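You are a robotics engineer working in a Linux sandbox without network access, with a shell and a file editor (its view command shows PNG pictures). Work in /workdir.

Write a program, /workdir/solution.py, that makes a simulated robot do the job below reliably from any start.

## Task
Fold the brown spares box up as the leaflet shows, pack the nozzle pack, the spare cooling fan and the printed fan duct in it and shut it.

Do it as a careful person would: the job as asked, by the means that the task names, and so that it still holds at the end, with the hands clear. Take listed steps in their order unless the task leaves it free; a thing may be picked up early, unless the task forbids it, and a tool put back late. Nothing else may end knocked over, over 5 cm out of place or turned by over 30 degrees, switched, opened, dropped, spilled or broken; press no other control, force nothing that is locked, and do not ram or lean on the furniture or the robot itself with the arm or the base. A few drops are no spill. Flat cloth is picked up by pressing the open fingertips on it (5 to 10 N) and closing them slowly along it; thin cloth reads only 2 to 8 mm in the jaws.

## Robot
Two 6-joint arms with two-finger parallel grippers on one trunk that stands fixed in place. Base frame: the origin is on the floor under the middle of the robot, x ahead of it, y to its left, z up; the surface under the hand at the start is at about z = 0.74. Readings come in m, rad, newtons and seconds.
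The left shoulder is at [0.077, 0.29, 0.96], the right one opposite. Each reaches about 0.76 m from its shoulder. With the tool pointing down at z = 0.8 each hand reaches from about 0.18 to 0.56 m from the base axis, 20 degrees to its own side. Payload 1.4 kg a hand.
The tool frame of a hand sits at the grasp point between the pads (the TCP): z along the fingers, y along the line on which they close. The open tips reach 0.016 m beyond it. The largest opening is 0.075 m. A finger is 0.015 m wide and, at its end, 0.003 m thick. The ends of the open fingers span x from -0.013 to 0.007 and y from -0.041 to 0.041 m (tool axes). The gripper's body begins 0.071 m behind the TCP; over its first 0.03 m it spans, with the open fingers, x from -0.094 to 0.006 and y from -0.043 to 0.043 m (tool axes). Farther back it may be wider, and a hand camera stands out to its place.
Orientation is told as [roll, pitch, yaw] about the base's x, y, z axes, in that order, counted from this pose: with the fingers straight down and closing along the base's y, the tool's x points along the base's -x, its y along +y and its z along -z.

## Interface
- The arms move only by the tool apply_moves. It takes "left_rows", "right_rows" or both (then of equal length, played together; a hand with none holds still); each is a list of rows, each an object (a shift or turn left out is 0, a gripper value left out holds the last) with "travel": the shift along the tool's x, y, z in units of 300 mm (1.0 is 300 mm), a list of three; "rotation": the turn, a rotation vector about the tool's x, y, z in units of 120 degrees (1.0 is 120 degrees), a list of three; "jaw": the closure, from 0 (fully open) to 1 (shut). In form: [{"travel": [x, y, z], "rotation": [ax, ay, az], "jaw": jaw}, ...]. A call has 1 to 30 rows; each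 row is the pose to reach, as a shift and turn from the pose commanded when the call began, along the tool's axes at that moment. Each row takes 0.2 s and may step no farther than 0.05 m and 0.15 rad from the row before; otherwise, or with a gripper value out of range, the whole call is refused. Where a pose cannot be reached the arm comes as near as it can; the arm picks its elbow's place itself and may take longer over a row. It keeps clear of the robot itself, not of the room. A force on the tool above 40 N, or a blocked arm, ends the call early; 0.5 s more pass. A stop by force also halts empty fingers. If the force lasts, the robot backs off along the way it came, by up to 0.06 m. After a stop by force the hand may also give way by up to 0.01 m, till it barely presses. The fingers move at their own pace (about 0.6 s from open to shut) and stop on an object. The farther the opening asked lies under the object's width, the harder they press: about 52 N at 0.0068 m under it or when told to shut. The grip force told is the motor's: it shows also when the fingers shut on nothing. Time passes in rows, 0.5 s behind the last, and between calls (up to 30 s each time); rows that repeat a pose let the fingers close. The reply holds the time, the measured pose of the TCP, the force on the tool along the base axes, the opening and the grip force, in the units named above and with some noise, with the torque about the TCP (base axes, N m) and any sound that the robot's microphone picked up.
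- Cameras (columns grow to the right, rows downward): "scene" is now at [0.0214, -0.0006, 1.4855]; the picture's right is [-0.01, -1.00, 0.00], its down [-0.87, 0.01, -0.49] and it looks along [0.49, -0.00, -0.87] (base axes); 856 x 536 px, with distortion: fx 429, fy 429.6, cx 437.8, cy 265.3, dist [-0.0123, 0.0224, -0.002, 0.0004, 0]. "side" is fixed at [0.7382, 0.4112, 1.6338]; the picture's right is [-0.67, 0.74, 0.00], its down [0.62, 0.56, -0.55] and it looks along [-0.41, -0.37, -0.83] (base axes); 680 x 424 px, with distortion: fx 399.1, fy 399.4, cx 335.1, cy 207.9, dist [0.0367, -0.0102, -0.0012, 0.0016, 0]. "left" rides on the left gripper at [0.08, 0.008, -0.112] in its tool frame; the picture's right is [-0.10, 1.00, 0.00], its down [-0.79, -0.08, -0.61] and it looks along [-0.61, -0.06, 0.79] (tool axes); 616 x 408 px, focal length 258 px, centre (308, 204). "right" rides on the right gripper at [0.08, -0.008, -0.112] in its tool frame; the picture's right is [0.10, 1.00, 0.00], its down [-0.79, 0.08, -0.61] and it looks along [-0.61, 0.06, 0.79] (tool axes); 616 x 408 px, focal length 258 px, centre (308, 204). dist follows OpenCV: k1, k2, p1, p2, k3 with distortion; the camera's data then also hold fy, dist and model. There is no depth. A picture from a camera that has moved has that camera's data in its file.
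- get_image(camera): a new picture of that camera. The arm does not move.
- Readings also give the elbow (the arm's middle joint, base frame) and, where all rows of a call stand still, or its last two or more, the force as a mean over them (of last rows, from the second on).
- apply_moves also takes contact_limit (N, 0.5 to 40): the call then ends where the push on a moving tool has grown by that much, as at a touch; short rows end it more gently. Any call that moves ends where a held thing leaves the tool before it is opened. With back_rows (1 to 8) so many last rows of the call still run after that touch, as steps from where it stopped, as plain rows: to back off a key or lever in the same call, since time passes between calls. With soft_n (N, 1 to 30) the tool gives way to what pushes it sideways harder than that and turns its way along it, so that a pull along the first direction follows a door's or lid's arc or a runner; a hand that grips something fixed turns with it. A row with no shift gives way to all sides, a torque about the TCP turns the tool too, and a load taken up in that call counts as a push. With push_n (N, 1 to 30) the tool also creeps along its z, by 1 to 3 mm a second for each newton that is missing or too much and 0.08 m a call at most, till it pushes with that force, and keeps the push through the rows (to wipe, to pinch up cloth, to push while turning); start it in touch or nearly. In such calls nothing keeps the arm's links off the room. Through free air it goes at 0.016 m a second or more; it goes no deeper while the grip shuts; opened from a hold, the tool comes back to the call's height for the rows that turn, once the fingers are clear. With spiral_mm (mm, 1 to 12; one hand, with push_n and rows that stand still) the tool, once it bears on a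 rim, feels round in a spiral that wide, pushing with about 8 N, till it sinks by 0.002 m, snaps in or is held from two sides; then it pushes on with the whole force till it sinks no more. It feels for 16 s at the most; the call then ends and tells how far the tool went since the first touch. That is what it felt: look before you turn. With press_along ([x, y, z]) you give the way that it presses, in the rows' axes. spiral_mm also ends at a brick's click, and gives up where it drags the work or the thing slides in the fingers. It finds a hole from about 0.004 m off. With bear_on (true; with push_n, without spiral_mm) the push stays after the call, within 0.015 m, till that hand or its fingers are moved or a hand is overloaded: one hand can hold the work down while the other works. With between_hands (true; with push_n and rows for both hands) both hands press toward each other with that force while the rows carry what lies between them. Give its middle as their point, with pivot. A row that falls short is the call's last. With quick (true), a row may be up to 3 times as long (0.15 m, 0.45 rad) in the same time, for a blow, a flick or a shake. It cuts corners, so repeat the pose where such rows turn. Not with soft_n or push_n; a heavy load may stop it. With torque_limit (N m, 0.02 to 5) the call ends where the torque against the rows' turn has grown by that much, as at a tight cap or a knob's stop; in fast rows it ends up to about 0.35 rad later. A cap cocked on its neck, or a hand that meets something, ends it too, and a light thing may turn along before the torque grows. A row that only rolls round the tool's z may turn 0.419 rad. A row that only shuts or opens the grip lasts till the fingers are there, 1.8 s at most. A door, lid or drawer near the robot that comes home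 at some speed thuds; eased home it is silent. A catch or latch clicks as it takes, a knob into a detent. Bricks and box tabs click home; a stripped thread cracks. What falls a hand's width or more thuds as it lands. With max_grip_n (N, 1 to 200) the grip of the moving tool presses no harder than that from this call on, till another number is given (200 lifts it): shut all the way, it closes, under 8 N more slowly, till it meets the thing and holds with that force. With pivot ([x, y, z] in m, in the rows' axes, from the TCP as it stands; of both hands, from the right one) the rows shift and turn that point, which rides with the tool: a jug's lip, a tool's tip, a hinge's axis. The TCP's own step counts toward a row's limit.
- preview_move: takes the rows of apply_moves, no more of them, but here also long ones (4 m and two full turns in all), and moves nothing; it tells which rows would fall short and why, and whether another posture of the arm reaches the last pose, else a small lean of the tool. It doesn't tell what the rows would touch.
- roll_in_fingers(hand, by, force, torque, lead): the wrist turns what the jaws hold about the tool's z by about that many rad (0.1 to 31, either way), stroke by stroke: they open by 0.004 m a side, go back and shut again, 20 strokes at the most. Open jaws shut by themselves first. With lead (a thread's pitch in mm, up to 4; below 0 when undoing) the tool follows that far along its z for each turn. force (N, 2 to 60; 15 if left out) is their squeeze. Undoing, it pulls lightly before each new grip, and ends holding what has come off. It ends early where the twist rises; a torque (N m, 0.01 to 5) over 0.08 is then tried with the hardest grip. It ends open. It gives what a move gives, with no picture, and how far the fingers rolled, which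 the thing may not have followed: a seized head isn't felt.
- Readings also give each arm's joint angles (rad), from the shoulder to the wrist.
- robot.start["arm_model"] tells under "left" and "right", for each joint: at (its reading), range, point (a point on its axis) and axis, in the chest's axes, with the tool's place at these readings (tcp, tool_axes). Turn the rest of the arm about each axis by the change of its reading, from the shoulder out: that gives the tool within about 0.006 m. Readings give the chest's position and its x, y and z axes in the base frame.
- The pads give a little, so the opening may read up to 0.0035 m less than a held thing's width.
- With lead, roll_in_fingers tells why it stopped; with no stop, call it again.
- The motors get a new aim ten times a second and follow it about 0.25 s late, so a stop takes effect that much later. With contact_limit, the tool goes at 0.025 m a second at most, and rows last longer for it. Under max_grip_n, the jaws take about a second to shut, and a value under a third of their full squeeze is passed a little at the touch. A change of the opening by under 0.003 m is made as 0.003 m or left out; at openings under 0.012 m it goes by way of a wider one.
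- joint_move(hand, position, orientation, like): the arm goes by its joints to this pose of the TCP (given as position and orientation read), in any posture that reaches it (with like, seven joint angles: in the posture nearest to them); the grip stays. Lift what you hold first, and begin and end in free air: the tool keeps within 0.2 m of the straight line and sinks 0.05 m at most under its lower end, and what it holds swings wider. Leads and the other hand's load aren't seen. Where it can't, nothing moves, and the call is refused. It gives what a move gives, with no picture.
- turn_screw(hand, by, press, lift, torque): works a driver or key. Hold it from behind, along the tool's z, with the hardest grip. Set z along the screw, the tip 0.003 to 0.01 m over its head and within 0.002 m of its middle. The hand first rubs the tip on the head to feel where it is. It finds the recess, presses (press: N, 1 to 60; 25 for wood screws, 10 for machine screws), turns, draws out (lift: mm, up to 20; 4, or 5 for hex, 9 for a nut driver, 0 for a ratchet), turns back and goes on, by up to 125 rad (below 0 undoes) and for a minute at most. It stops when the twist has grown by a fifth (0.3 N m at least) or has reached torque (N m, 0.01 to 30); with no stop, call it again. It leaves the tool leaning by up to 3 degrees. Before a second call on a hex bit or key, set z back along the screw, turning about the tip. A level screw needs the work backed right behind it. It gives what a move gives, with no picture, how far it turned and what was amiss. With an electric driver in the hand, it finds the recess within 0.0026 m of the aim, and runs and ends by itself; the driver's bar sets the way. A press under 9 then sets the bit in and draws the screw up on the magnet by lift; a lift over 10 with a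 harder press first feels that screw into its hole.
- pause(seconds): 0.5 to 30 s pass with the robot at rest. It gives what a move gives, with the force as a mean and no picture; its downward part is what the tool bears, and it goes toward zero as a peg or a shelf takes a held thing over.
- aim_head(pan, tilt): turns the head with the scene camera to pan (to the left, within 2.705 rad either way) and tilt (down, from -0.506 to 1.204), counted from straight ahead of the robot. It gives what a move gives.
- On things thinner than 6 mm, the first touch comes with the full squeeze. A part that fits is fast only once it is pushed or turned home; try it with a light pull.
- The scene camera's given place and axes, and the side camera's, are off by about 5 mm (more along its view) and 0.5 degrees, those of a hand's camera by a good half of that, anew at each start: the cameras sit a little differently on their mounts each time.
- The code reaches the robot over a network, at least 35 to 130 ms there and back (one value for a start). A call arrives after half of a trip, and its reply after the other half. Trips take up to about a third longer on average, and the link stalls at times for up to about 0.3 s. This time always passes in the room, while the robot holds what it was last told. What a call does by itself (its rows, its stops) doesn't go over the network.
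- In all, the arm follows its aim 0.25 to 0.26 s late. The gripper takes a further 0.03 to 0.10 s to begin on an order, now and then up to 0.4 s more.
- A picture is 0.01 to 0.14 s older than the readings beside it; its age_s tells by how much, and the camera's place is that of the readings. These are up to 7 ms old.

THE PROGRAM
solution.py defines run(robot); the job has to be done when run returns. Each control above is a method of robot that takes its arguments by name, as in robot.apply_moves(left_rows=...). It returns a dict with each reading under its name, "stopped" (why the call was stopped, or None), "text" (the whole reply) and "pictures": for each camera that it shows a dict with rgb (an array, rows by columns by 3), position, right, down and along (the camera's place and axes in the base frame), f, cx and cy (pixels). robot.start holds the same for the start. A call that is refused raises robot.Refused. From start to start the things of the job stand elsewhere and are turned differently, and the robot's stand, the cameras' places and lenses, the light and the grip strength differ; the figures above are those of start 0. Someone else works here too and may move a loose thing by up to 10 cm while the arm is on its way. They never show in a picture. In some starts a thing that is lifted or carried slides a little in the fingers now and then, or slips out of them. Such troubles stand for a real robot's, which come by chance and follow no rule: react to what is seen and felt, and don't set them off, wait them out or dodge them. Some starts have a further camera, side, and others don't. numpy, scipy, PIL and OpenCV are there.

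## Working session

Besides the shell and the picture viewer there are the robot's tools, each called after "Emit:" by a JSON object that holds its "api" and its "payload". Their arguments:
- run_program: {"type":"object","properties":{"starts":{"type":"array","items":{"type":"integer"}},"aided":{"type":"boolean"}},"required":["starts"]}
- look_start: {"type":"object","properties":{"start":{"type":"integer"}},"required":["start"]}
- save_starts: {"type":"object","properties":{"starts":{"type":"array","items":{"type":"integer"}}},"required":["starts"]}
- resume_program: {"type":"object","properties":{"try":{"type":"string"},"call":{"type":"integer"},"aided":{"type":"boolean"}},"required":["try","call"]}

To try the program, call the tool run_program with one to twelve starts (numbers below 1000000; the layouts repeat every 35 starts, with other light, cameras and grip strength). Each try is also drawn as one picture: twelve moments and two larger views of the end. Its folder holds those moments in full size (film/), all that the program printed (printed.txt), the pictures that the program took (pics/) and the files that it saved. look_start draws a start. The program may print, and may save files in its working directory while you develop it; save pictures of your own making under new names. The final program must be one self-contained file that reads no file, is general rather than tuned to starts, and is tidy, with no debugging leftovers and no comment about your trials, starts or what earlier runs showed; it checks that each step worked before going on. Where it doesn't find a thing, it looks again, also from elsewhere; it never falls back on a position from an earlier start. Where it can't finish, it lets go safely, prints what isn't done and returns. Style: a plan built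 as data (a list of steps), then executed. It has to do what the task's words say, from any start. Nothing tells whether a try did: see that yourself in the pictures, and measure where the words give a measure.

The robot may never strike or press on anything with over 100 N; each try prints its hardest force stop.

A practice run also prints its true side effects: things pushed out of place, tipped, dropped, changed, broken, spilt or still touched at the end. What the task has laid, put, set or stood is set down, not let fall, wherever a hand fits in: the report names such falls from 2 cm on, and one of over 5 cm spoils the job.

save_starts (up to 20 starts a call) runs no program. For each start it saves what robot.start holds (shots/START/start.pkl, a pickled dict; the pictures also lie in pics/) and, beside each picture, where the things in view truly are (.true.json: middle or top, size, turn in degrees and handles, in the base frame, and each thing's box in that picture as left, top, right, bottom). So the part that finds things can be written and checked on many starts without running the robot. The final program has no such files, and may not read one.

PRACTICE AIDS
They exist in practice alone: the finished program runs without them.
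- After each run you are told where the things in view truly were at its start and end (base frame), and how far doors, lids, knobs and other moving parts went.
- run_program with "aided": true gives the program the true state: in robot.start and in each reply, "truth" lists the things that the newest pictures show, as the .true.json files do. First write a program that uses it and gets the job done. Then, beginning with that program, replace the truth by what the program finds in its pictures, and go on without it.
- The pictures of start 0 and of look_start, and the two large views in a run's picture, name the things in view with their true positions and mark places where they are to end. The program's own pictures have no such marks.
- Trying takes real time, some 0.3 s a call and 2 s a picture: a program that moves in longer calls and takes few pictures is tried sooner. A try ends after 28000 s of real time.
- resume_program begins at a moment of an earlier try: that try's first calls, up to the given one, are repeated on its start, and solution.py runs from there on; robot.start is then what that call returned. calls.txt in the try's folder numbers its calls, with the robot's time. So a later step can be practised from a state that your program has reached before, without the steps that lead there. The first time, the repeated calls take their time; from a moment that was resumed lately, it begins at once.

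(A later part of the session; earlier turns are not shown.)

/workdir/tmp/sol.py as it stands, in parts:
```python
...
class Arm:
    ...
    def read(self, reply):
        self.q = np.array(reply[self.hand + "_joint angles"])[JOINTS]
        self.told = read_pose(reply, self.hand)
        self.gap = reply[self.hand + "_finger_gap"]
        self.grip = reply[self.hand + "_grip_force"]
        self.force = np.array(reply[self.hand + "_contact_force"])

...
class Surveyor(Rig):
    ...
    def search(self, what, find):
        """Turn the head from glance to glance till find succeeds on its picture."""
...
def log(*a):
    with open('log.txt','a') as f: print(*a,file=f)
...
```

```bash
cd /workdir; ./sm.py 094 | cut -c1-200 | grep -E "####|SETB|EXC"; n=$(grep -n "mark 17" runs/094_start115/log.txt | cut -d: -f1); ./lg.sh 094_start115 $n $((n+32)) 220; sed -n 398,450p src/60_fold.py
```

```text
#### 094_start108
#### 094_start109
139: !! SETBACK the fingers have missed the card grip_card < bend_ear < fold_ear
#### 094_start112
#### 094_start113
#### 094_start114
318: !! SETBACK the box is not as it was thought to be look < pin < lift_lid
#### 094_start115
249: !! SETBACK stopped in row 7 (left hand): the force on the tool passed its limit at 91 N (the readings play < follow < persist < press < press_ridge < lock_roll
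380: !! SETBACK the fingers have missed the cooling fan take_spare < carry < pack
#### 094_start116
#### 094_start117
#### 094_start118
118: !! SETBACK the fingers have missed the card grip_card < bend_ear < fold_ear
133: !! SETBACK the fingers have missed the card grip_card < bend_ear < fold_ear
307: !! SETBACK the box is not as it was thought to be look < pin < lift_lid
367: !! SETBACK the box is not as it was thought to be look < set_spare_down < carry < pack
435: !! SETBACK the flap does not go in tuck_flap < shut_lid
464: !! SETBACK the lid is not shut with its wings and flap inside shut_lid
466: EXC RuntimeError('too many setbacks') setback_log:2561 < carry_out:2445 < steps:2566 < <lambda>:2569
#### 094_start119
#### 094_start120
95: !! SETBACK the left arm does not reach the sideR plan_pinch < pinch < raise_panel < raise_side
98: !! SETBACK a move fell short play < swing < go_to_posture < go < park < let_go < recover
108: !! SETBACK the left arm does not reach the sideR plan_pinch < pinch < raise_panel < raise_side
449: !! SETBACK the flap does not go in tuck_flap < shut_lid
#### 094_start121
== mark 17 call 278 t=898
-- 18 roll the front wall over till its tabs click @278
 pin ((0, 150, 1.4), 0, 15, 0) 0.7
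 look 280 l 315/398 0,-1,0 [2/2] fearL=82/89
281 pinned l:-1,150,3 e -1,0,2 F 1,-0,13 g0/46 | box -2,1,1 y0 
 staple (1, 0, -45) 0.6696225493239365
 look 284 r 127/160 2,2,2 [0/0] fearL=81/89 top=-9/1 inner=98/90
289 wall -0.9,-0.3,0.1 r:-16,-97,39 e -1,1,1 F 2,1,1 g34/0 | box -2,2,1 y0 inner=111 front=54
292 wall -0.5,0.5,-0.3 r:-15,-90,41 e -0,-0,-1 F 2,1,1 g34/1 | box -2,2,1 y0 inner=109 front=62
296 wall -0.9,0.7,0.6 r:-15,-82,41 e -0,-1,-3 F 0,-1,-2 g34/1 | box -2,2,1 y0 inner=106 front=74
300 wall -0.3,2.0,-0.2 r:-16,-72,42 e -1,-1,-1 F -1,-4,-0 g34/1 | box -2,2,1 y0 inner=98 front=88
301 tuck r:-21,-38,31 e -6,5,-5 F 2,2,1 g34/1 | box -2,2,1 y0 inner=134 front=90 top=6
303 close r:-22,-61,22 e -7,5,4 F -0,2,1 g11/27 | box -2,2,1 y0 inner=126 top=48 sideL=89
305 squeeze r:-22,-62,21 e -7,4,3 F -0,3,3 g8/46 | box -2,2,1 y0 inner=122 top=57
307 loose r:-14,-61,20 e 1,5,6 F -1,0,1 g12/4 | box 6,2,1 y0 top=50
 press (62, 70, 22) 0.8379999999999999
 look 309 l 236/283 -5,-1,-1 [24/24] 
314 press 22 l:61,-65,55 e -1,-1,4 F -1,1,25 g0/46 | r:-15,-61,19 e 1,5,5 F -0,-0,1 g15/0 | box 5,3,0 y0 inner=101 top=72 sideR=88
317 press 26 l:58,-64,52 e -4,-1,1 F -0,1,27 g0/46 | r:-14,-62,19 e 2,4,5 F -1,-2,2 g11/5 | box 5,2,0 y0 inner=107 top=70
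 >> 318 stopped in row 2 (right hand): the held thing left the tool; the commanded pose is now the measured one
 >> 320 stopped in row 7 (left hand): the force on the tool passed its limit at 91 N (the readings are from after the stop); the commanded pose is now the measured one
!! SETBACK stopped in row 7 (left hand): the force on the tool passed its limit at 91 N (the readings play < follow < persist < press < press_ridge < lock_roll
320 at l:44,-38,11 e 0,0,0 F -2,-0,4 g0/0 | r:-11,-65,20 e 0,0,0 F 1,0,-1 g9/6 | box 10,1,2 y-1 t2 inner=118 top=62
 box 0.96 412,130,740 -3
 look 330 l 407/457 0,-2,-1 [8/8] 
 look 331 l 405/458 -0,0,-0 [8/8] 
 pin ((0, 150, 1.4), 0, 15, 0) 0.7
 look 338 l 323/387 -2,-1,-0 [0/0] 
339 pinned l:-1,149,3 e -1,-1,1 F 2,0,12 g0/46 | box -3,-0,1 y1 fearR=87 fearL=87
                return -1
            strain = self.arms[hand].straining(postures[0], pose(*way).tip, -33 * Z, np.zeros(3))
            apart = self.room.apart(hand, postures[0], 0.0, [(other.q, other.gap)], strain)
            room = min(self.room.clearance(hand, postures[0], 0.0), apart + 0.042, 0.03)
            return min(margins[0], 0.3) + 20 * room - way[0] / 1000

        way = max(product((55, 62, 69), range(50, 131, 20), (22,)), key=worth)
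        log('  press',way,worth(way))
        there = pose(*way)
        back = there.changed(0.025 * Z + 0.04 * self.box.R[:, 1])
        self.go(hand, back)
        self.look(hand)
        self.belief.unsettle("front", "top", "inner")
        holder, holding = OTHER[hand], self.goal[OTHER[hand]]

        def land(outward):
            here, spot = self.here(hand), pose(*way).changed(-outward * self.box.R[:, 1])
            self.persist(hand, here.changed(max(0, spot.tip[2] + 0.012 - here.tip[2]) * Z, gap=0.0), 0.004)
            self.follow(0.004, **{hand: spot.changed(0.012 * Z)})
            spot = spot.changed((spot.tip - self.here(hand).tip) * (1, 1, 0) * self.arms[hand].adrift)
            self.follow(0.004, **{hand: [spot.changed(0.012 * Z), spot.changed(-0.002 * Z)]})
            return spot

        def press(push):
            self.persist(hand, there.changed(-0.003 * Z, force=-push * Z), 0.003)
            self.wait(2)
            trace('press %d' % push,self,'lr')

        def close(gap):
            self.persist(holder, holding.changed(gap=gap), 0.002, 5)

        there = land(0.0)
        press(22)
        for gap, push in ((0.0103, 26), (0.0095, 26), (0.0087, 28), (0.0079, 28), (0.0095, 32)):
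            if self.here(hand).tip[2] < there.tip[2] - 0.02:
                close(0.014)
                there = land(0.003)
                press(22)
            close(gap)
            press(push)
            if "click" in self.heard:
                close(0.016)
                if (self.here(hand).tip - there.tip) @ self.box.R[:, 1] > 0.003:
                    there = land(0.003)
                press(30)
                press(33)
                break
        away = back.changed(self.box.R @ (0, 0.07, 0.04))
        self.follow(0.003, **{hand: [there, there.changed(0.012 * Z), back, away]})
        free = self.here(holder).changed(gap=0.03)
        if "click" not in self.heard:
            free = free.changed(-0.014 * self.box.R[:, 1], gap=OPEN)
        self.follow(0.004, **{holder: [free] * 3 + [free.changed(0.06 * Z)]})
```

```bash
cd /workdir && for s in 118 109; do n=$(grep -n "mark 11" runs/094_start$s/log.txt | cut -d: -f1); m=$(grep -n "mark 12" runs/094_start$s/log.txt | cut -d: -f1); ./lg.sh 094_start$s $n $m 200; done; n=$(grep -n "mark 7" runs/094_start118/log.txt | cut -d: -f1); ./lg.sh 094_start118 $n $((n+28)) 200; grep -n "def refind_box" -A32 src/55_survey.py;  grep -n "def guesses" -A14 src/55_survey.py; grep -n "CHOICES" src/*.py | head
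```

```text
== mark 11 call 124 t=343
-- 12 fold an ear in @124
 bend fearR 117,-106,180,1 [ 5. 155.]
 pin (((-72.0), -100, 1.4), 135, -45, 15) 0.53
 look 128 r 308/383 -3,3,1 [39/42] fearR=5/-17
129 pinned r:-69,-97,7 e 3,3,6 F -2,-0,11 g0/40 | box 6,-2,1 y-0 
 look 130 l 248/337 -2,-2,0 [84/104] fearR=5/-17
132 grip 0.0 l:81,-112,27 e -2,-1,-3 F 0,-0,1 g0/41 | box 5,-2,1 y-0 sideR=80
!! SETBACK the fingers have missed the card grip_card < bend_ear < fold_ear
132 at l:81,-112,27 e -2,-1,-3 F 0,-0,1 g0/41 | r:-69,-97,7 e 3,3,5 F -0,0,12 g0/41 | box 5,-2,1 y-0 
 box 0.91 414,210,740 0
 look 141 l 429/513 5,-1,-1 [55/62] 
 look 142 l 422/512 -1,1,0 [54/62] 
 bend fearR 117,-106,180,1 [ 56. 155.]
 pin (((-72.0), -100, 1.4), 135, -35, 0) 0.58
 look 151 r 280/395 2,1,1 [40/52] fearR=56/-18
152 pinned r:-71,-94,9 e 1,6,8 F 2,1,12 g0/0 | box 7,1,1 y-0 
 look 153 l 219/294 -7,-3,-1 [49/62] fearR=55/-18
155 grip 0.0 l:52,-92,33 e -2,-0,-3 F 0,-0,0 g0/42 | box 5,1,1 y-1 
!! SETBACK the fingers have missed the card grip_card < bend_ear < fold_ear
155 at l:52,-92,33 e -2,-0,-3 F 0,-0,0 g0/42 | r:-69,-96,9 e 5,4,7 F 0,0,12 g0/0 | box 5,1,1 y-1 
 box 0.93 412,214,740 1
 look 164 l 434/529 1,2,0 [56/62] 
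 look 165 l 428/530 -0,-0,0 [54/62] 
== mark 12 call 170 t=471
== mark 11 call 141 t=437
-- 12 fold an ear in @141
 bend fearR 117,-106,180,1 [ 3. 155.]
 pin (((-72.0), -100, 1.4), 135, -45, 15) 0.47
 look 145 r 274/368 -0,3,1 [36/41] 
146 pinned r:-71,-92,7 e 1,8,6 F -1,0,12 g0/39 | box -1,5,1 y0 
 look 147 l 220/412 -1,-2,1 [93/104] 
149 grip 2.3 l:83,-111,28 e -0,1,-3 F -0,-0,0 g2/51 | box -2,5,1 y0 fearR=3
151 bent l:68,-21,29 e -0,3,-2 F -2,1,2 g2/52 | r:-72,-92,7 e 0,9,6 F -0,-1,13 g0/40 | box -2,5,1 y0 fearR=154 sideR=88
157 off l:43,-63,65 e 0,1,-2 F 0,-0,-1 g24/0 | box -2,5,1 y0 fearR=92
 look 158 l 209/241 -0,-4,0 [70/71] fearR=36/92
 bend fearR 117,-106,180,1 [ 36. 155.]
 pin (((-72.0), -100, 1.4), 135, -35, 15) 0.56
 look 162 r 244/356 2,2,0 [26/49] fearR=36/92
163 pinned r:-71,-96,5 e 1,4,4 F -1,-3,11 g0/35 | box 0,3,1 y0 
 look 164 l 196/304 -3,-1,2 [61/62] fearR=36/92
166 grip 0.0 l:57,-102,28 e -2,1,-4 F 1,-1,0 g0/36 | box -1,3,1 y0 
!! SETBACK the fingers have missed the card grip_card < bend_ear < fold_ear
166 at l:57,-102,28 e -2,1,-4 F 1,-1,0 g0/36 | r:-72,-95,5 e 1,5,3 F 0,-0,12 g0/36 | box -1,3,1 y0 
 box 0.93 415,214,740 0
 look 174 l 432/513 5,-0,-1 [61/62] 
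 look 175 l 425/507 -0,0,-0 [60/62] 
== mark 12 call 180 t=567
== mark 7 call 85 t=214
-- 8 raise the far side @85
== mark 8 call 85 t=214
-- 9 crease the inner wall @85
 pinch inner start 0 inset 3 b0.0 -15 1 0 45 [50. 44. 48.]
 look 87 l 128/153 -3,1,-0 [62/62] fearR=5/-17
 90 bent l:-18,-129,4 e -3,-7,2 F 0,-2,23 g44/8 | box 7,-6,1 y-1 inner=43 top=4
 92 off l:-16,-127,63 e -1,-5,-0 F -3,1,-2 g59/0 | box 7,-5,1 y-1 inner=22 top=-0
 look 93 l 92/96 -1,4,-0 [59/60] fearR=5/-17
 pinch inner start 23 inset 20 b0.0 -30 1 0 60 [93. 49. 47.]
 look 95 l 175/247 -1,-2,-0 [60/62] fearR=5/-17
 98 bent l:-32,-109,4 e -2,-5,3 F -1,-1,24 g41/0 | box 7,-2,1 y-1 inner=88 top=12
100 off l:-31,-108,64 e -1,-3,0 F -0,-0,-1 g61/0 | box 7,-2,1 y-1 inner=49 top=0
 look 101 l 165/240 -0,-0,-1 [91/96] fearR=5/-17
== mark 9 call 101 t=271
-- 10 draw the box near @101
 slide ('sideL', 0, 0, 1) 2 1 410,210,741
 look 103 l 125/239 -1,-2,0 [9/25] 
105 grip 2.2 l:-91,4,30 e -1,-2,-2 F -1,1,1 g2/57 | box 5,-4,1 y-1 
106 slid l:-101,-36,31 e -1,-2,-1 F -1,1,1 g2/57 | box -6,-45,1 y-1 
 look 108 l 149/243 2,1,-1 [9/27] 
108 off l:-95,5,71 e -1,-2,-1 F 0,0,-1 g30/0 | box 6,-2,0 y-0 
== mark 10 call 108 t=285
-- 11 fold an ear in @108
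 bend fearL -117,-106,-12,1 [ -0. 155.]
 pin (((55.0), -92, 1.4), 45, -35, -15) 0.31
 look 112 r 236/391 -0,-2,1 [35/58] fearR=5/-17
132:    def refind_box(self):
133-        """Find the box anew after something unforeseen, with the angles of the creases that were being bent."""
134-        self.search("box", self.find_box)
135-        self.belief.loosen(0, 0, 5)
136-        self.belief.distrust_arms()
137-        self.view()
138-        self.look("left", self.guesses(self.unsure()))
139-        self.look("left", suspects=NAMES[1:])
140-        self.park("left")
141-
142-    def calibrate(self, hand):
143-        """Look at the blank from several sides, which shows how this arm's readings err."""
144-        side = 1 if hand == "left" else -1
145-        middle = self.box.at(*BLANK_MIDDLE) + (0.03 if hand == "left" else -0.13) * Y
146-        views = [((0, 0, 0.15), 0, 0, -15), ((0, 0.06, 0.09), 30, 25, -10), ((0.02, -0.08, 0.07), -30, -25, -10),
147-                 ((-0.03, 0, 0.06), -80, 0, -20), ((0, 0.04, 0.05), -20, -25, -25), ((-0.05, 0.05, 0.07), -50, 15, -30)]
148-        seen, jogs = [], [partial(self.belief.jog, hand, shift) for shift in product((0, -0.03, 0.03), repeat=2)]
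149-        for shift, yaw, roll, pitch in views:
150-            R = about(Z, side * yaw) @ about(X, side * roll) @ about(Y, pitch) @ DOWN
151-            for nearer in (0, 0.05, 0.1):
152-                pose = Pose(middle + np.array(shift) * (1, side, 1), R)
153-                pose = pose.changed(nearer * unit((self.arms[hand].points[0] - middle) * (1, 1, 0)))
154-                if self.ease(hand, [pose]) > 0.1:
155-                    self.go(hand, pose)
156-                    with suppress(Setback):
157-                        seen.append(self.look(hand, jogs[:1] if seen else jogs, share=0.5))
158-                    break
159-        self.park(hand)
160-        if len(seen) < 3:
161-            raise Setback(f"the {hand} camera does not get the box in view")
162-        self.belief.see_fingers(seen, hand)
163-
164-
127:    def guesses(self, choices):
128-        """A guess for each choice of angles; the roll cannot stand unless its tabs have clicked."""
129-        return [partial(self.belief.expect, 2 if choice in (ROLL, SHUT) else 7, **choice)
130-                for choice in choices if choice != ROLL or "click" in self.heard]
131-
132-    def refind_box(self):
133-        """Find the box anew after something unforeseen, with the angles of the creases that were being bent."""
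134-        self.search("box", self.find_box)
135-        self.belief.loosen(0, 0, 5)
136-        self.belief.distrust_arms()
137-        self.view()
138-        self.look("left", self.guesses(self.unsure()))
139-        self.look("left", suspects=NAMES[1:])
140-        self.park("left")
141-
src/55_survey.py:6:ROLL_CHOICES = [ROLL, *[dict(front=front, top=35, inner=83) for front in (54, 70)],
src/55_survey.py:8:LID_CHOICES = [SHUT, dict(back=87, lid=83, flap=55), dict(back=85, lid=65, flap=60),
src/55_survey.py:11:FOLD_CHOICES = [LID_CHOICES, ROLL_CHOICES, *[[{name: angle} for angle in range(0, 101, 16)] for name in NAMES[1:]]]
src/55_survey.py:43:        return next((choices for choices in FOLD_CHOICES if self.belief.spread(next(iter(choices[0]))) > 20), [{}])
src/90_plan.py:48:            self.look("left", self.guesses(ROLL_CHOICES))
```

```bash
cd /workdir && sed -n 58,242p src/40_belief.py; sed -n 60,156p src/30_vision.py; sed -n 1,23p src/55_survey.py; sed -n 40,46p src/55_survey.py; sed -n 108,126p src/55_survey.py
```

```text
    def expect(self, spread, **degrees):
        self.box = self.box.folded(**degrees)
        for name in degrees:
            i = SLOT["creases"].start + INDEX[name]
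            self.doubt(slice(i, i + 1), [np.radians(spread)])

    def lock(self, *names):
        """These creases are held square from now on."""
        self.expect(0.3, **dict.fromkeys(names, 89.7))
        self.locked += names

    def unsettle(self, *names):
        """These creases are about to be bent, and may end at any angle."""
        self.expect(30, **{name: self.box[name] for name in names})

    def spread(self, name):
        i = SLOT["creases"].start + INDEX[name]
        return np.degrees(np.sqrt(self.P[i, i]))

    def snapshot(self):
        return self.box, self.scene, {hand: dict(arm.errors) for hand, arm in self.arms.items()}, self.P.copy()

    def go_back(self, snapshot):
        self.shift_from(snapshot, np.zeros(STATES))
        self.P = snapshot[3].copy()

    def shift_from(self, snapshot, dx):
        box, scene, errors, _ = snapshot
        move = dx[SLOT["box"]]
        self.box = Box(box.p + move[:3], turn(move[3:]) @ box.R, box.angles + dx[SLOT["creases"]])
        self.scene = scene + dx[SLOT["scene"]]
        for hand, arm in self.arms.items():
            arm.errors = {name: errors[hand][name] + dx[SLOT[hand, name]] for name in ERRORS}

    def fade_play(self, hand):
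        """What a picture told of an arm's play holds only near that posture."""
        arm, slot = self.arms[hand], SLOT[hand, "play"]
        kept = 0.9 * np.exp(-norm(arm.q - self.seen_at[hand]) / 0.3)
        self.P[slot, :] *= kept
        self.P[:, slot] *= kept
        self.P[slot, slot] += np.diag(ERRORS["play"] ** 2) * (1 - kept ** 2)
        arm.errors["play"] = arm.errors["play"] * kept
        self.seen_at[hand] = arm.q.copy()

    def set_camera(self, camera, name):
        """Put the camera where it truly is; return how it moves with each state."""
        J = np.zeros((6, STATES))
        if name not in HANDS:
            camera.p, camera.R = camera.told[0] + self.scene[:3], turn(self.scene[3:]) @ camera.told[1]
            J[:, SLOT["scene"]] = np.eye(6)
            return J
        arm = self.arms[name]
        p, R, points, axes = arm.true_chain(arm.q, arm.aim)
        mount = arm.errors["mount"]
        camera.p, camera.R = p + R @ (arm.eye + mount[:3]), R @ turn(mount[3:]) @ arm.eye_axes
        joints = arm.jacobian(camera.p, points, axes)
        J[:, SLOT[name, "zero"]] = J[:, SLOT[name, "play"]] = joints
        J[:, SLOT[name, "flex"]] = joints * arm.load(arm.q, arm.aim)
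        J[:, SLOT[name, "mount"]] = np.kron(np.eye(2), R)
        J[:, SLOT[name, "foot"]] = np.block([[np.eye(3), -skew(camera.p - points[0])], [np.zeros((3, 3)), np.eye(3)]])
        return J

    def box_rows(self, edges, camera_moves):
        """Pixels that each edge point moves outward per unit of each state."""
        box, pull, points = self.box, edges.pull, edges.points
        H = -np.c_[pull, np.cross(points - edges.camera.p, pull)] @ camera_moves
        H[:, SLOT["box"]] += np.c_[pull, np.cross(points - box.p, pull)]
        for i in range(1, len(NAMES)):
            pivot, axis = box.turns[i] @ PIVOT[i] + box.shifts[i], box.turns[i] @ AXIS[i]
            H[:, SLOT["creases"].start + i] = np.cross(points - pivot, pull) @ axis * CARRIES[i, edges.panel]
        return H

    def refine(self, measure, radii):
        """Fit the states to what measure(radius, P) finds, searching ever more narrowly."""
        start, dx, P = self.snapshot(), np.zeros(STATES), self.P
        prior = np.linalg.inv(self.P)
        for radius in radii:
            H, offsets, noise, searched = measure(radius, self.P)
            found = np.isfinite(offsets)
            H, offsets, noise, step = H[found], offsets[found], noise[found], np.zeros(STATES)
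            for _ in range(5):
                weight = 1 / (1 + ((offsets - H @ step) / np.maximum(0.7, searched[found] / 4)) ** 2) / noise ** 2
                P = np.linalg.inv(H.T * weight @ H + prior)
                step = P @ (H.T * weight @ offsets - prior @ dx)
            dx = dx + step
            self.shift_from(start, dx)
        self.P = (P + P.T) / 2

    def see_box(self, camera, name, hidden=None):
        """Take in a picture; return the box's edges in it."""
        def measure(radius, P):
            camera_moves = self.set_camera(camera, name)
            edges = Edges(camera, self.box, hidden)
            if len(edges.uv) == 0:
                return np.zeros((0, STATES)), np.zeros(0), np.zeros(0), np.zeros(0)
            H = self.box_rows(edges, camera_moves)
            searched = np.clip(2.5 * np.sqrt((H @ P * H).sum(1)), 3, radius)
            return H, edges.offsets(searched), np.where(edges.on_card, 2.0, 1.0), searched

        self.refine(measure, (40, 28, 20, 14, 9, 6, 4, 3, 3) if name in HANDS else (12, 9, 6, 4, 3, 3))
        self.set_camera(camera, name)
        return Edges(camera, self.box, hidden)

    def see_best(self, camera, name, guesses, hidden):
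        """Take in a picture under that one of several guesses which it bears out best."""
        start, results = self.snapshot(), []
        for guess in guesses:
            self.go_back(start)
            guess()
            edges = self.see_box(camera, name, hidden)
            results.append((merit(edges.fits()), self.snapshot(), edges))
        _, best, edges = max(results, key=itemgetter(0))
        self.go_back(best)
        return edges

    def reseat(self, edges, name, hidden):
        """Where a picture fits poorly, try whether the box has been shifted."""
        def shifted(x, y):
            self.loosen(0.006, 3)
            self.box = Box(self.box.p + (x, y, 0), self.box.R, self.box.angles)

        fits, start = edges.fits(), self.snapshot()
        if fits.sum() < 0.62 * len(fits):
            shifts = [partial(shifted, *shift) for shift in ((0, 0), (0.01, 0), (-0.01, 0), (0, 0.01), (0, -0.01))]
            moved = self.see_best(edges.camera, name, shifts, hidden)
            if merit(moved.fits()) > merit(fits) + 0.15 * len(fits):
                log('    reseat',fits.sum(),moved.fits().sum(),fm(self.box.p-start[0].p,1e3))
                return moved
            self.go_back(start)
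            self.set_camera(edges.camera, name)
        return edges

    def mend(self, edges, name, hidden, suspects):
        """Try the suspect panel, or those of several that the picture does not bear out, at all other angles."""
        def own(edges):
            return edges.fits()[edges.panel == INDEX[crease]]

        def share(edges):
            return (own(edges).sum() + 2) / (len(own(edges)) + 4)

        for crease in suspects:
            if crease in self.locked or len(suspects) > 1 and share(edges) > 0.3:
                continue
            start = self.snapshot()
            self.set_camera(edges.camera, name)
            boxes = [self.box.folded(**{crease: angle}) for angle in range(-50, 121, 5)]
            boxes = [box for box in boxes if box.corners(crease)[:, 2].min() > TABLE - 0.002]
            angle = max(boxes or [self.box], key=lambda box: merit(Edges(edges.camera, box, hidden).fits(4.5)))[crease]
            if abs(angle - self.box[crease]) > 7:
                self.loosen(0.001, 0.5, 3)
                self.expect(4, **{crease: angle})
                mended = self.see_box(edges.camera, name, hidden)
                gain = merit(mended.fits()) - merit(edges.fits())
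                own_gain = merit(own(mended)) - merit(own(edges))
                more = mended.fits().sum() - edges.fits().sum()
                if share(mended) > 0.55 and more > 6 and gain > max(0, 24 - own_gain):
                    log('    mend',crease,f'{start[0][crease]:.0f}>{self.box[crease]:.0f} share {share(mended):.2f} gain',gain)
                    edges = mended
                else:
                    self.go_back(start)
                    self.set_camera(edges.camera, name)
        return edges

    def see_fingers(self, pictures, hand):
        """The open fingertips show how the hand's camera sits on its mount; they stand out in the pictures' mean."""
        arm, camera = self.arms[hand], pictures[-1]
        camera.image = np.mean([picture.image for picture in pictures], 0)
        tips, along = finger_edges(arm.gap)

        def measure(radius, _):
            self.set_camera(camera, hand)
            p, R = arm.pose()
            points = tips @ R.T + p
            uv, normal, pull = camera.across(points, along @ R.T, unit(np.cross(points - camera.p, along @ R.T)))
            steps, rgb = camera.profiles(uv, normal, radius + 2)
            light, searched = rgb.sum(-1), np.full(len(uv), radius)
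            slope = light[:, 2:] - light[:, :-2]
            H = np.zeros((len(uv), STATES))
            H[:, SLOT[hand, "mount"]] = -np.c_[pull @ R, np.cross(points - camera.p, pull) @ R]
            offsets = best_peaks(steps[1:-1], slope, slope / (light[:, :-2] + 60), searched, 0.2)
            return H, offsets, np.full(len(uv), 0.8), searched

        self.refine(measure, (20, 14, 9, 5, 3, 3))


        uv = uv.astype(np.float32)
        return cv2.remap(self.image, uv[..., 0], uv[..., 1], cv2.INTER_LINEAR, borderMode=cv2.BORDER_REPLICATE)

    def across(self, points, along, out):
        """For edge points: pixel, outward normal in the picture, and pixels outward per metre moved."""
        uv = self.project(points)
        tangent = self.project(points + along * 0.001) - uv
        normal = unit(np.stack([tangent[:, 1], -tangent[:, 0]], 1))
        scale = ((self.project(points + out * 0.001) - uv) * normal).sum(1)[:, None] * 1000
        return uv, normal * np.sign(scale), out * abs(scale)

    def profiles(self, uv, normal, reach):
        steps = np.arange(-reach, reach + 1.0)
        return steps, self.colours(uv[:, None] + normal[:, None] * steps[:, None])


def best_peaks(steps, slope, score, radius, least):
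    """Offset of the best peak of slope in each profile; nan where there is none."""
    peak = np.pad((slope[:, 1:-1] >= slope[:, :-2]) & (slope[:, 1:-1] > slope[:, 2:]), ((0, 0), (1, 1)))
    score = score * peak * (abs(steps) <= radius[:, None])
    k = (score * np.exp(-0.5 * (steps / radius[:, None]) ** 2)).argmax(1).clip(1, len(steps) - 2)
    i = np.arange(len(k))
    before, top, after = slope[i, k - 1], slope[i, k], slope[i, k + 1]
    fine = np.clip(0.5 * (before - after) / np.minimum(before - 2 * top + after, -1e-6), -1, 1)
    return np.where(score[i, k] > least, steps[k] + fine, np.nan)


class Edges:
    """The box's edges that a camera should see."""

    def __init__(self, camera, box, hidden=None):
        turns, shifts = box.turns[EDGE_PANEL], box.shifts[EDGE_PANEL]
        eye = np.einsum("nij,ni->nj", turns, camera.p - shifts)
        face = np.sign(eye[:, 2]) * np.where(((eye - EDGE_POINT) * EDGE_NORMAL).sum(1) > 0, -1, 1)
        points = np.einsum("nij,nj->ni", turns, EDGE_POINT + face[:, None] * Z * CARD / 2) + shifts
        normals = np.einsum("nij,nj->ni", turns, EDGE_NORMAL)
        along = np.cross(turns[:, :, 2], normals)
        out = np.cross(unit(points - camera.p), along)
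        k = np.flatnonzero(camera.sees(points) & (norm(out) > 0.3))
        if hidden is not None:
            k = k[~hidden(camera.p, points[k])]
        points, along, out, distance = points[k], along[k], unit(out[k]), norm(points[k] - camera.p)
        outward = 0.004 * normals[k] + face[k, None] * turns[k, :, 2] * CARD / 2
        out *= np.sign((outward * out).sum(1))[:, None]
        pixel = out * (distance / camera.f[0])[:, None]
        _, near = box.cast(camera.p, points - 1.5 * pixel, EDGE_PANEL[k])
        behind, beyond = box.cast(camera.p, points + 3 * pixel)
        level = abs((box.turns[behind, :, 2] * turns[k, :, 2]).sum(1)) > 0.9
        keep = (np.minimum(near, beyond) > 1 - 0.003 / distance) & ~(level & (abs(beyond - 1) * distance < 0.012))
        self.camera, self.panel, self.on_card = camera, EDGE_PANEL[k[keep]], behind[keep] >= 0
        self.points = points[keep]
        self.uv, self.normal, self.pull = camera.across(points[keep], along[keep], out[keep])

    def strengths(self, reach):
        steps, rgb = self.camera.profiles(self.uv, self.normal, reach + 4)
        light, warm = rgb.sum(-1), warmth(rgb)
        inside, outside = (warm[:, :-6] + warm[:, 1:-5]) / 2, (warm[:, 6:] + warm[:, 5:-1]) / 2
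        tint = 2 * rgb[..., 0] - rgb[..., 1] - rgb[..., 2]
        fade, shade = tint[:, 2:-4] - tint[:, 4:-2], abs(light[:, 2:-4] - light[:, 4:-2])
        finger = (light[:, 6:] < 0.45 * light[:, :-6]) & (outside > -0.05)
        finger &= self.camera.shows_robot(self.uv[:, None] + self.normal[:, None] * steps[6:, None])
        card = (inside > 0.13) & (inside < 0.42)
        against_room = np.where(card & (outside < 0.09) & ~finger, fade / (light[:, :-6] + 60), 0)
        against_card = np.where(card & (outside > 0.13), shade / (light[:, :-6] + light[:, 6:] + 60), 0)
        on_card = self.on_card[:, None]
        return steps[3:-3], np.where(on_card, shade, fade), np.where(on_card, against_card, against_room)

    def offsets(self, radius):
        """How many pixels farther out each edge is found; nan where it is not."""
        return best_peaks(*self.strengths(int(radius.max())), radius, 0.025)

    def fits(self, within=1.5):
        """Which edge points are found within so many pixels of their place."""
        if len(self.uv) == 0:
            return np.zeros(0, bool)
        return abs(self.offsets(np.full(len(self.uv), int(within + 1.5)))) < within


def merit(fits):
    return fits.sum() - 0.5 * (~fits).sum()


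FINGER_LINE = np.array([(7, 6.6, -8), (7, 2.7, 15), (6.6, 0, 15.7), (-5, 0, 16), (-14, 0, 6)]) / 1000


def finger_edges(gap):
    """Points and directions along the outline of both fingertips, in the tool frame."""
    points, along = [], []
    for side in (-1, 1):
        line = (FINGER_LINE + Y * gap / 2) * [1, side, 1]
        for j, (a, b) in enumerate(zip(line, line[1:])):
            for share in [0.5] * 4 if j == 1 else np.linspace(0.2, 0.85, 5):
                points.append(a + (b - a) * share)
                along.append(unit(b - a) * side)
    return np.array(points), np.array(along)


# ---------------------------------------------------------------- getting ready

GLANCES = ((0.1, 1.0), (0.5, 1.0), (-0.4, 1.0), (0.1, 0.75))      # pan and tilt of the head
ROLL = dict(front=90, top=90, inner=90)
SHUT = dict(back=88, lid=93, flap=86, wingL=99, wingR=99)
ROLL_CHOICES = [ROLL, *[dict(front=front, top=35, inner=83) for front in (54, 70)],
                *[dict(front=front, top=2, inner=88) for front in (35, 54)]]
LID_CHOICES = [SHUT, dict(back=87, lid=83, flap=55), dict(back=85, lid=65, flap=60),
               *[dict(back=back, lid=lid, flap=60) for back in (50, 68, 85) for lid in (20, 45)],
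               *[dict(back=back, lid=0, flap=60) for back in (0, 16, 32, 48)]]
FOLD_CHOICES = [LID_CHOICES, ROLL_CHOICES, *[[{name: angle} for angle in range(0, 101, 16)] for name in NAMES[1:]]]
BLANK_MIDDLE = (0, 50, 0)


class Surveyor(Rig):
    """Finds the things on the table."""

    def __init__(self, robot):
        super().__init__(robot)
        self.table_edge, self.glance, self.spares = 0.0, None, {}
        self.stowed = {}          # place (mm) and yaw in the box of each spare that is packed
        self.carrying = None      # name of the spare in the right hand, with the side and pitch of the grip


    def unsure(self):
        """The choices of angles for the creases that were being bent when last seen."""
        return next((choices for choices in FOLD_CHOICES if self.belief.spread(next(iter(choices[0]))) > 20), [{}])

    def find_box(self, camera):
        box = self.box
        self.spares[name], self.room.blocks[name] = (foot, yaw), block_round(SPARES[name], foot, yaw)

    def survey(self):
        self.park()
        self.search("box", self.find_box)
        self.look("scene")
        self.search("leaflet, the board or a spare", lambda camera: self.find_surroundings(camera)
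                    and all([self.find_spare(name, camera) for name in SPARES]))

    def view(self, hand="left"):
        """Bring a hand's camera to where it overlooks the whole box."""
        middle = self.box.at(0, 70, 0)
        toward = unit((middle - self.arms[hand].points[0]) * (1, 1, 0))
        facing = about(Z, np.degrees(np.arcsin(toward[1])))
        poses = [Pose(middle + height * Z - back * toward, facing @ about(Y, pitch) @ DOWN)
                 for back in (0.06, 0.12, 0.18, 0.24)
                 for height, pitch in ((0.25, 0), (0.22, 0), (0.19, 0), (0.2, -15))]
        self.go(hand, max(poses, key=lambda pose: min(self.ease(hand, [pose], ()), 0.12)))
```

```bash
cd /workdir && grep -n "fearR=" runs/094_start118/log.txt | head -8 | cut -c1-200; python3 -c "
import cv2,numpy as np
f=['094_start118/ov/130_left','094_start118/ov/141_left','094_start118/ov/165_left','094_start109/ov/158_left']
I=[cv2.imread('runs/'+x+'.png') for x in f]
cv2.imwrite('tmp/v.png',cv2.resize(np.vstack([np.hstack(I[:2]),np.hstack(I[2:])]),None,fx=1.4,fy=1.4))"
```

```text
35: 37 bent l:75,28,7 e 6,3,5 dR 1,-1,0 F 0,-1,23 g3/17 | box 7,-1,-0 y-1 t0 sideR=147 bearR=-23 fearR=-23
36: 39 off l:69,23,66 e 1,-2,1 dR -1,-0,0 F -1,-0,-1 g32/0 | box 4,-2,1 y-1 t0 sideR=89 bearR=-18 fearR=-17
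37:    look 40 l 122/146 3,2,-1 [37/57] fearR=0/-17
41:    look 43 l 174/253 -1,1,0 [43/76] fearR=6/-17
44:    look 48 l 135/204 3,-4,0 [38/75] fearR=5/-17
50:    look 51 r 189/241 -2,6,3 [20/20] fearR=5/-17
51:    look 53 r 292/331 3,-1,1 [37/40] fearR=5/-17
52:    look 55 r 224/309 0,-0,-0 [7/7] fearR=5/-17
```

View /workdir/tmp/v.png

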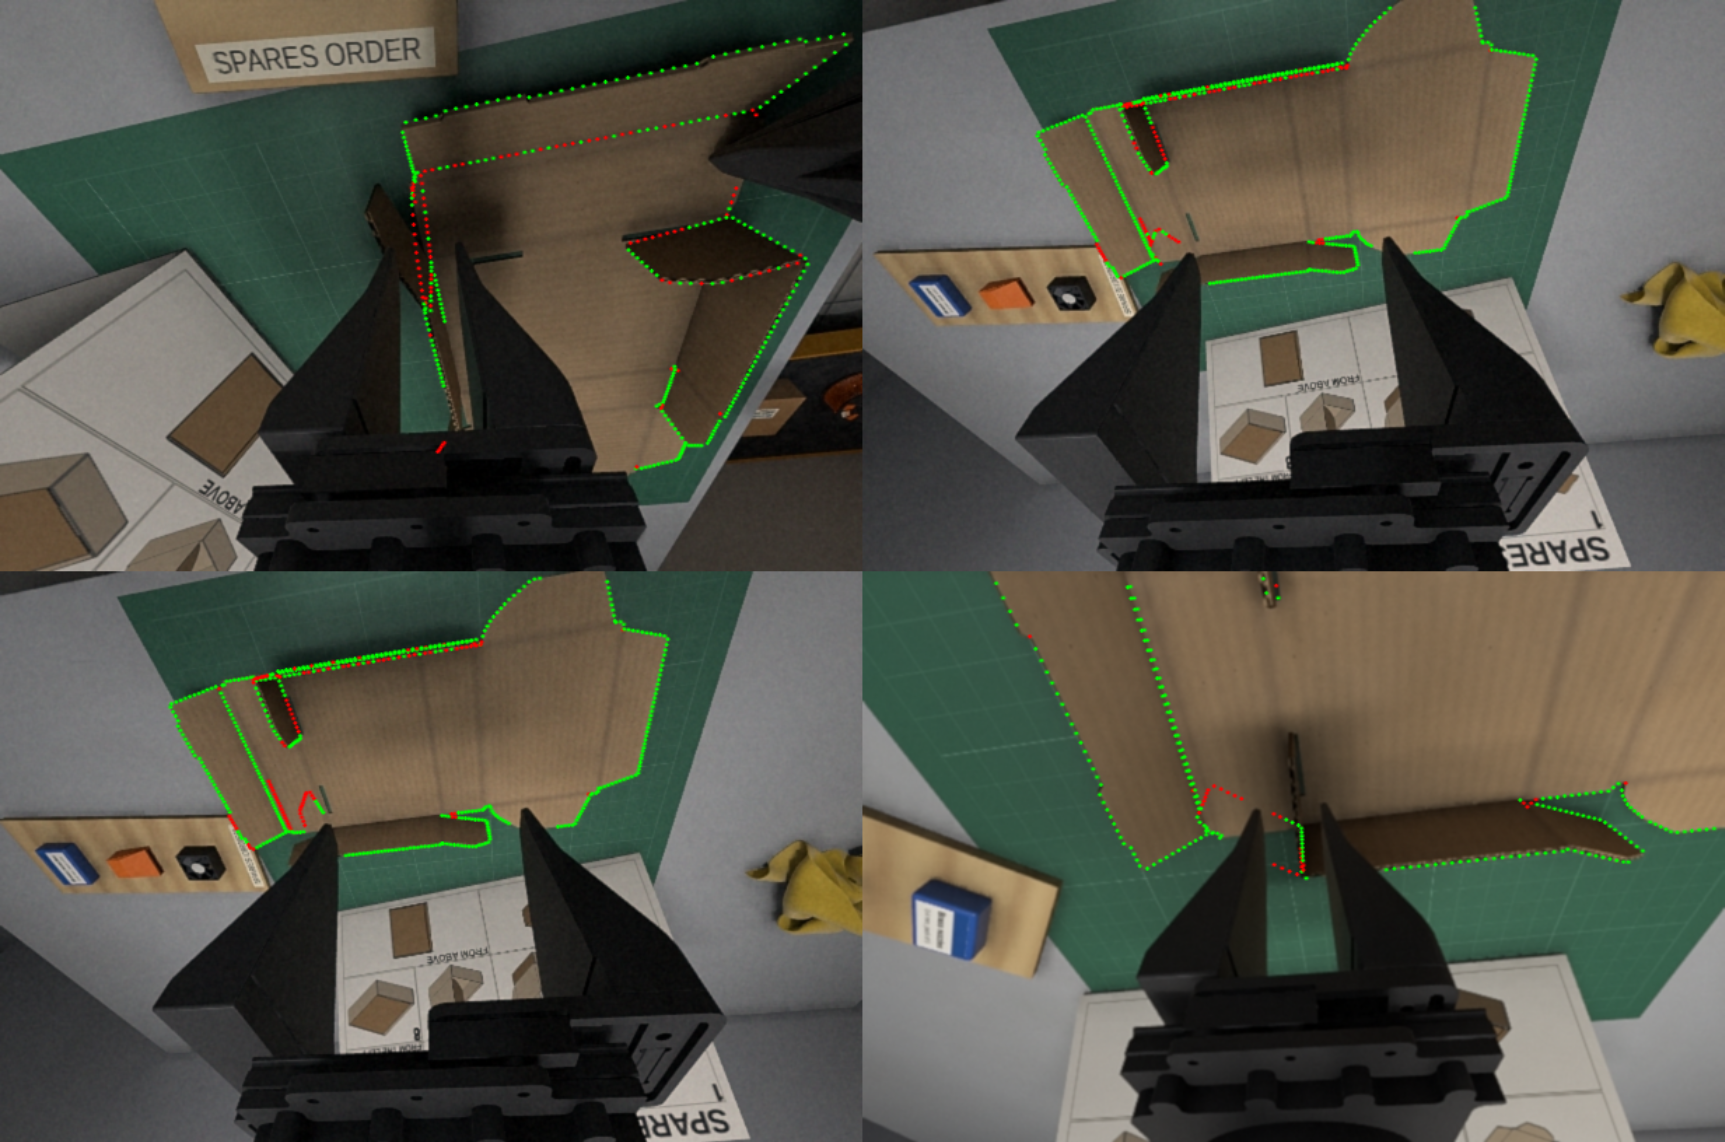

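```bash
cd /workdir && cat > tmp/pr.py <<'E'
import glob,re,sys
for d in sorted(sum([glob.glob(f'runs/{p}_*') for p in sys.argv[1:]],[])):
    out=''
    try: L=open(d+'/log.txt').read().split('\n')
    except: continue
    on=False
    for l in L:
        if ' loose r:' in l:
            m=re.search(r'r:(\S+)',l); out+=f'\n{d[5:]:13s} r{m[1]}'; on=True
        elif not on: continue
        elif l.startswith('  press ('): out+=' '+l.split('(')[1].split(')')[0].replace(' ','')[:-3]
        elif ' press ' in l:
            m=re.search(r'press (\d+) l:\S+ e -?\d+,(\S+) .*r:.* g(\d+)/',l); t=re.search(r'top=(\d+)',l); out+=f' |{m[1]} {m[2]} g{m[3]}'+(f' t{t[1]}' if t else '')
        elif 'click' in l and '>>' in l: out+=' C'
        elif 'left the tool' in l: out+=' x'
        elif 'force on' in l and '>>' in l: out+=' F'+re.search(r'at (\d+)',l)[1]
        elif ' off l:' in l or 'SETBACK' in l: on=False
    print(out[1:]) if out else None
E
python3 tmp/pr.py 090 092 093 094; grep -h "force on the tool" runs/09[0-4]*/log.txt | grep ">>" | sed -E 's/.*\((left|right).* at ([0-9]+) N.*/\1\2/' | tr '\n' ' '
```

```text
090_start70   r-17,-61,18 55,50 |22 0,1 g14 t70 x |26 -0,-0 g10 C |26 -0,-2 g9 t81 |30 1,-4 g16 t90 |33 2,-8 g16 t92
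090_start71   r-16,-64,14 69,70 |22 -0,3 g14 t71 |26 -0,1 g10 C |26 -0,1 g10 t84 |30 0,-3 g16 t92 |33 0,-2 g16 t94
090_start73   r-15,-63,17 55,50 |22 1,2 g14 t70 x C |26 3,-1 g10 t81 |30 4,-3 g16 t90 |33 4,-7 g16 t92
090_start74   r-14,-64,18 55,50 |22 -1,2 g12 t69 x C |26 0,-1 g10 t81 |30 2,-2 g17 t90 |33 1,-6 g17 t94
090_start84   r-16,-62,20 62,70 |22 -3,6 g12 t69 |26 -3,6 g10 C |26 -3,5 g10 t83 |30 -3,1 g16 t90 |33 -3,0 g16 t94
090_start89   r-16,-64,17 62,70 |22 -1,0 g15 t62 C |26 0,-3 g10 t81 |30 1,-8 g16 t86 |33 0,-10 g16 t93
092_start75   r-14,-60,25 55,50 |22 1,3 g13 t71 x |26 1,3 g10 |26 1,3 g8 C |28 3,0 g9 t83 |30 2,-2 g16 t92 |33 2,-2 g16 t94
092_start77   r-14,-63,22 55,50 |22 -1,3 g14 t61 |26 0,2 g10 t70 C |26 1,1 g10 t82 |30 2,-2 g16 t90 |33 2,-5 g16 t93
092_start78   r-13,-60,24 62,70 |22 -0,1 g15 t71 |26 -2,1 g12 C |26 -0,-0 g10 t82 |30 2,-5 g16 t90 |33 0,-5 g16 t93
092_start80   r-17,-62,15 62,70 |22 1,4 g12 t69 |26 0,2 g10 |26 0,2 g10 x |28 2,-1 g8 t73 |28 1,-2 g9 t79 C |32 2,-3 g10 t92 |30 2,-4 g16 |33 2,-3 g16 t94
092_start81   r-16,-62,18 55,50 |22 -0,4 g12 t69 |26 0,4 g11 |26 0,4 g11 x |28 1,2 g9 t73 C |28 2,1 g9 t80 |30 2,-1 g16 t90 |33 3,-4 g16 t93
092_start82   r-13,-62,18 55,70 |22 -1,4 g13 t69 |26 -1,1 g10 |26 -1,1 g10 C |28 2,-4 g10 t80 |30 3,-5 g16 t90 |33 2,-5 g16 t94
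092_start83   r-17,-60,20 55,50 |22 -2,2 g15 t72 x C |26 -0,-1 g10 t81 |30 -0,-2 g16 t90 |33 -0,-6 g16 t93
092_start92   r-17,-60,17 55,50 |22 -0,3 g13 t70 C |26 1,2 g10 t82 |30 2,-4 g16 t92 |33 2,-4 g16 t94
092_start94   r-15,-63,17 55,70 |22 -0,5 g15 t70 x C |26 -2,4 g10 t82 |30 -1,0 g16 t90 |33 -2,-0 g16 t93
092_start96   r-16,-62,18 55,50 |22 1,2 g12 t70 x C |26 2,0 g10 t81 |30 4,-2 g16 t90 |33 4,-5 g16 t93
092_start97   r-14,-61,21 55,50 |22 -0,3 g13 t70 x C |26 0,1 g10 t82 |30 1,-1 g16 t89 |33 2,-5 g16 t92
093_start105  r-17,-61,19 55,50 |22 2,2 g12 t69 |26 0,3 g10 |26 0,3 g10 |28 1,1 g10 |28 1,1 g9 t75 C |32 2,-5 g10 t90 |30 2,-0 g16 |33 3,-5 g16 t93
093_start106  r-16,-63,15 69,70 |22 -1,5 g14 t70 x C |26 0,2 g10 t81 |30 1,-3 g16 t90 |33 0,-2 g16 t94
093_start107  r-9,-59,34 69,70 |22 -0,3 g12 t71 |26 -0,2 g10 |26 -0,2 g10 |28 -0,1 g10 |28 -1,1 g9 C |32 -0,-4 g10 t88 |30 -0,-1 g16 t90 |33 0,-5 g16 t93
093_start110  r-13,-60,22 55,50 |22 1,4 g14 t71 x C |26 3,-2 g10 t80 |30 2,-1 g16 t90 |33 2,-3 g16 t94
093_start111  r-14,-62,21 55,70 |22 -3,5 g14 t61 C |26 -3,3 g10 t80 |30 -2,-3 g16 t90 |33 -2,-3 g16 t94
093_start125  r-15,-60,19 62,50 |22 0,3 g12 t69 |26 1,3 g10 |26 1,3 g10 |28 1,2 g10 |28 1,2 g9 t72 C |32 3,-5 g10 t92 |30 -2,-0 g16 |33 -1,-3 g16
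093_start128  r-15,-61,22 55,70 |22 1,3 g14 t72 |26 0,1 g12 t70 C |26 2,-1 g9 t81 |30 2,-2 g16 t91 |33 2,-2 g16 t94
093_start82   r-17,-62,17 55,70 |22 -0,3 g13 t69 x C |26 1,-0 g10 t81 |30 1,-2 g17 t90 |33 1,-3 g17 t94
093_start84   r-15,-64,15 62,70 |22 -3,6 g14 t70 |26 -3,6 g10 |26 -3,6 g10 x |28 -2,3 g8 t73 C |28 -2,2 g10 t80 |30 -2,1 g16 t91 |33 -3,1 g16 t94
093_start87   r-14,-62,24 62,50 |22 2,1 g14 t72 |26 1,2 g12 t70 x x |26 12,-20 g10 t58 |22 13,-20 g14 t54 x |28 13,-22 g9 t60 |22 1,-1 g14 t70 |28 9,-16 g9 t62 |32 11,-22 g9 t59
093_start87   r-17,-63,14 62,50 |22 -0,1 g12 t70 |26 2,-1 g8 t72 C |26 1,-2 g10 t85 |30 2,-6 g16 t91 |33 2,-7 g16 t94
094_start108  r-15,-60,18 55,50 |22 2,1 g12 t69 x C |26 1,-2 g10 t81 |30 3,-6 g16 t91 |33 3,-8 g16 t94
094_start109  r-15,-61,18 55,50 |22 -2,0 g15 t71 |26 0,-2 g11 x x |26 15,-27 g10 t60 |22 2,-1 g12 t70 C |28 2,-4 g9 t81 |30 4,-9 g16 t91 |33 4,-9 g16 t94
094_start112  r-15,-61,21 55,50 |22 -0,3 g15 t72 |26 -1,4 g11 t70 C |26 1,-0 g10 t82 |30 1,-1 g16 t90 |33 2,-5 g16 t93
094_start113  r-14,-61,21 55,50 |22 -1,4 g13 t70 |26 0,4 g10 |26 0,4 g10 x |28 1,1 g8 t73 C |28 2,1 g9 t81 |30 2,-2 g16 t90 |33 3,-5 g16 t94
094_start114  r-15,-61,22 55,50 |22 -1,4 g15 t70 |26 -1,4 g11 x x |26 17,-25 g10 t60 |22 13,-29 g13 t56 x |28 13,-30 g8 t59 |22 0,1 g14 t70 C |28 2,-0 g9 t80 |30 2,-5 g16 t90 |33 3,-6 g16 t92
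  File "/workdir/tmp/pr.py", line 13, in <module>
    m=re.search(r'press (\d+) l:\S+ e -?\d+,(\S+) .*r:.* g(\d+)/',l); t=re.search(r'top=(\d+)',l); out+=f' |{m[1]} {m[2]} g{m[3]}'+(f' t{t[1]}' if t else '')
                                                                                                             ~^^^
TypeError: 'NoneType' object is not subscriptable
```

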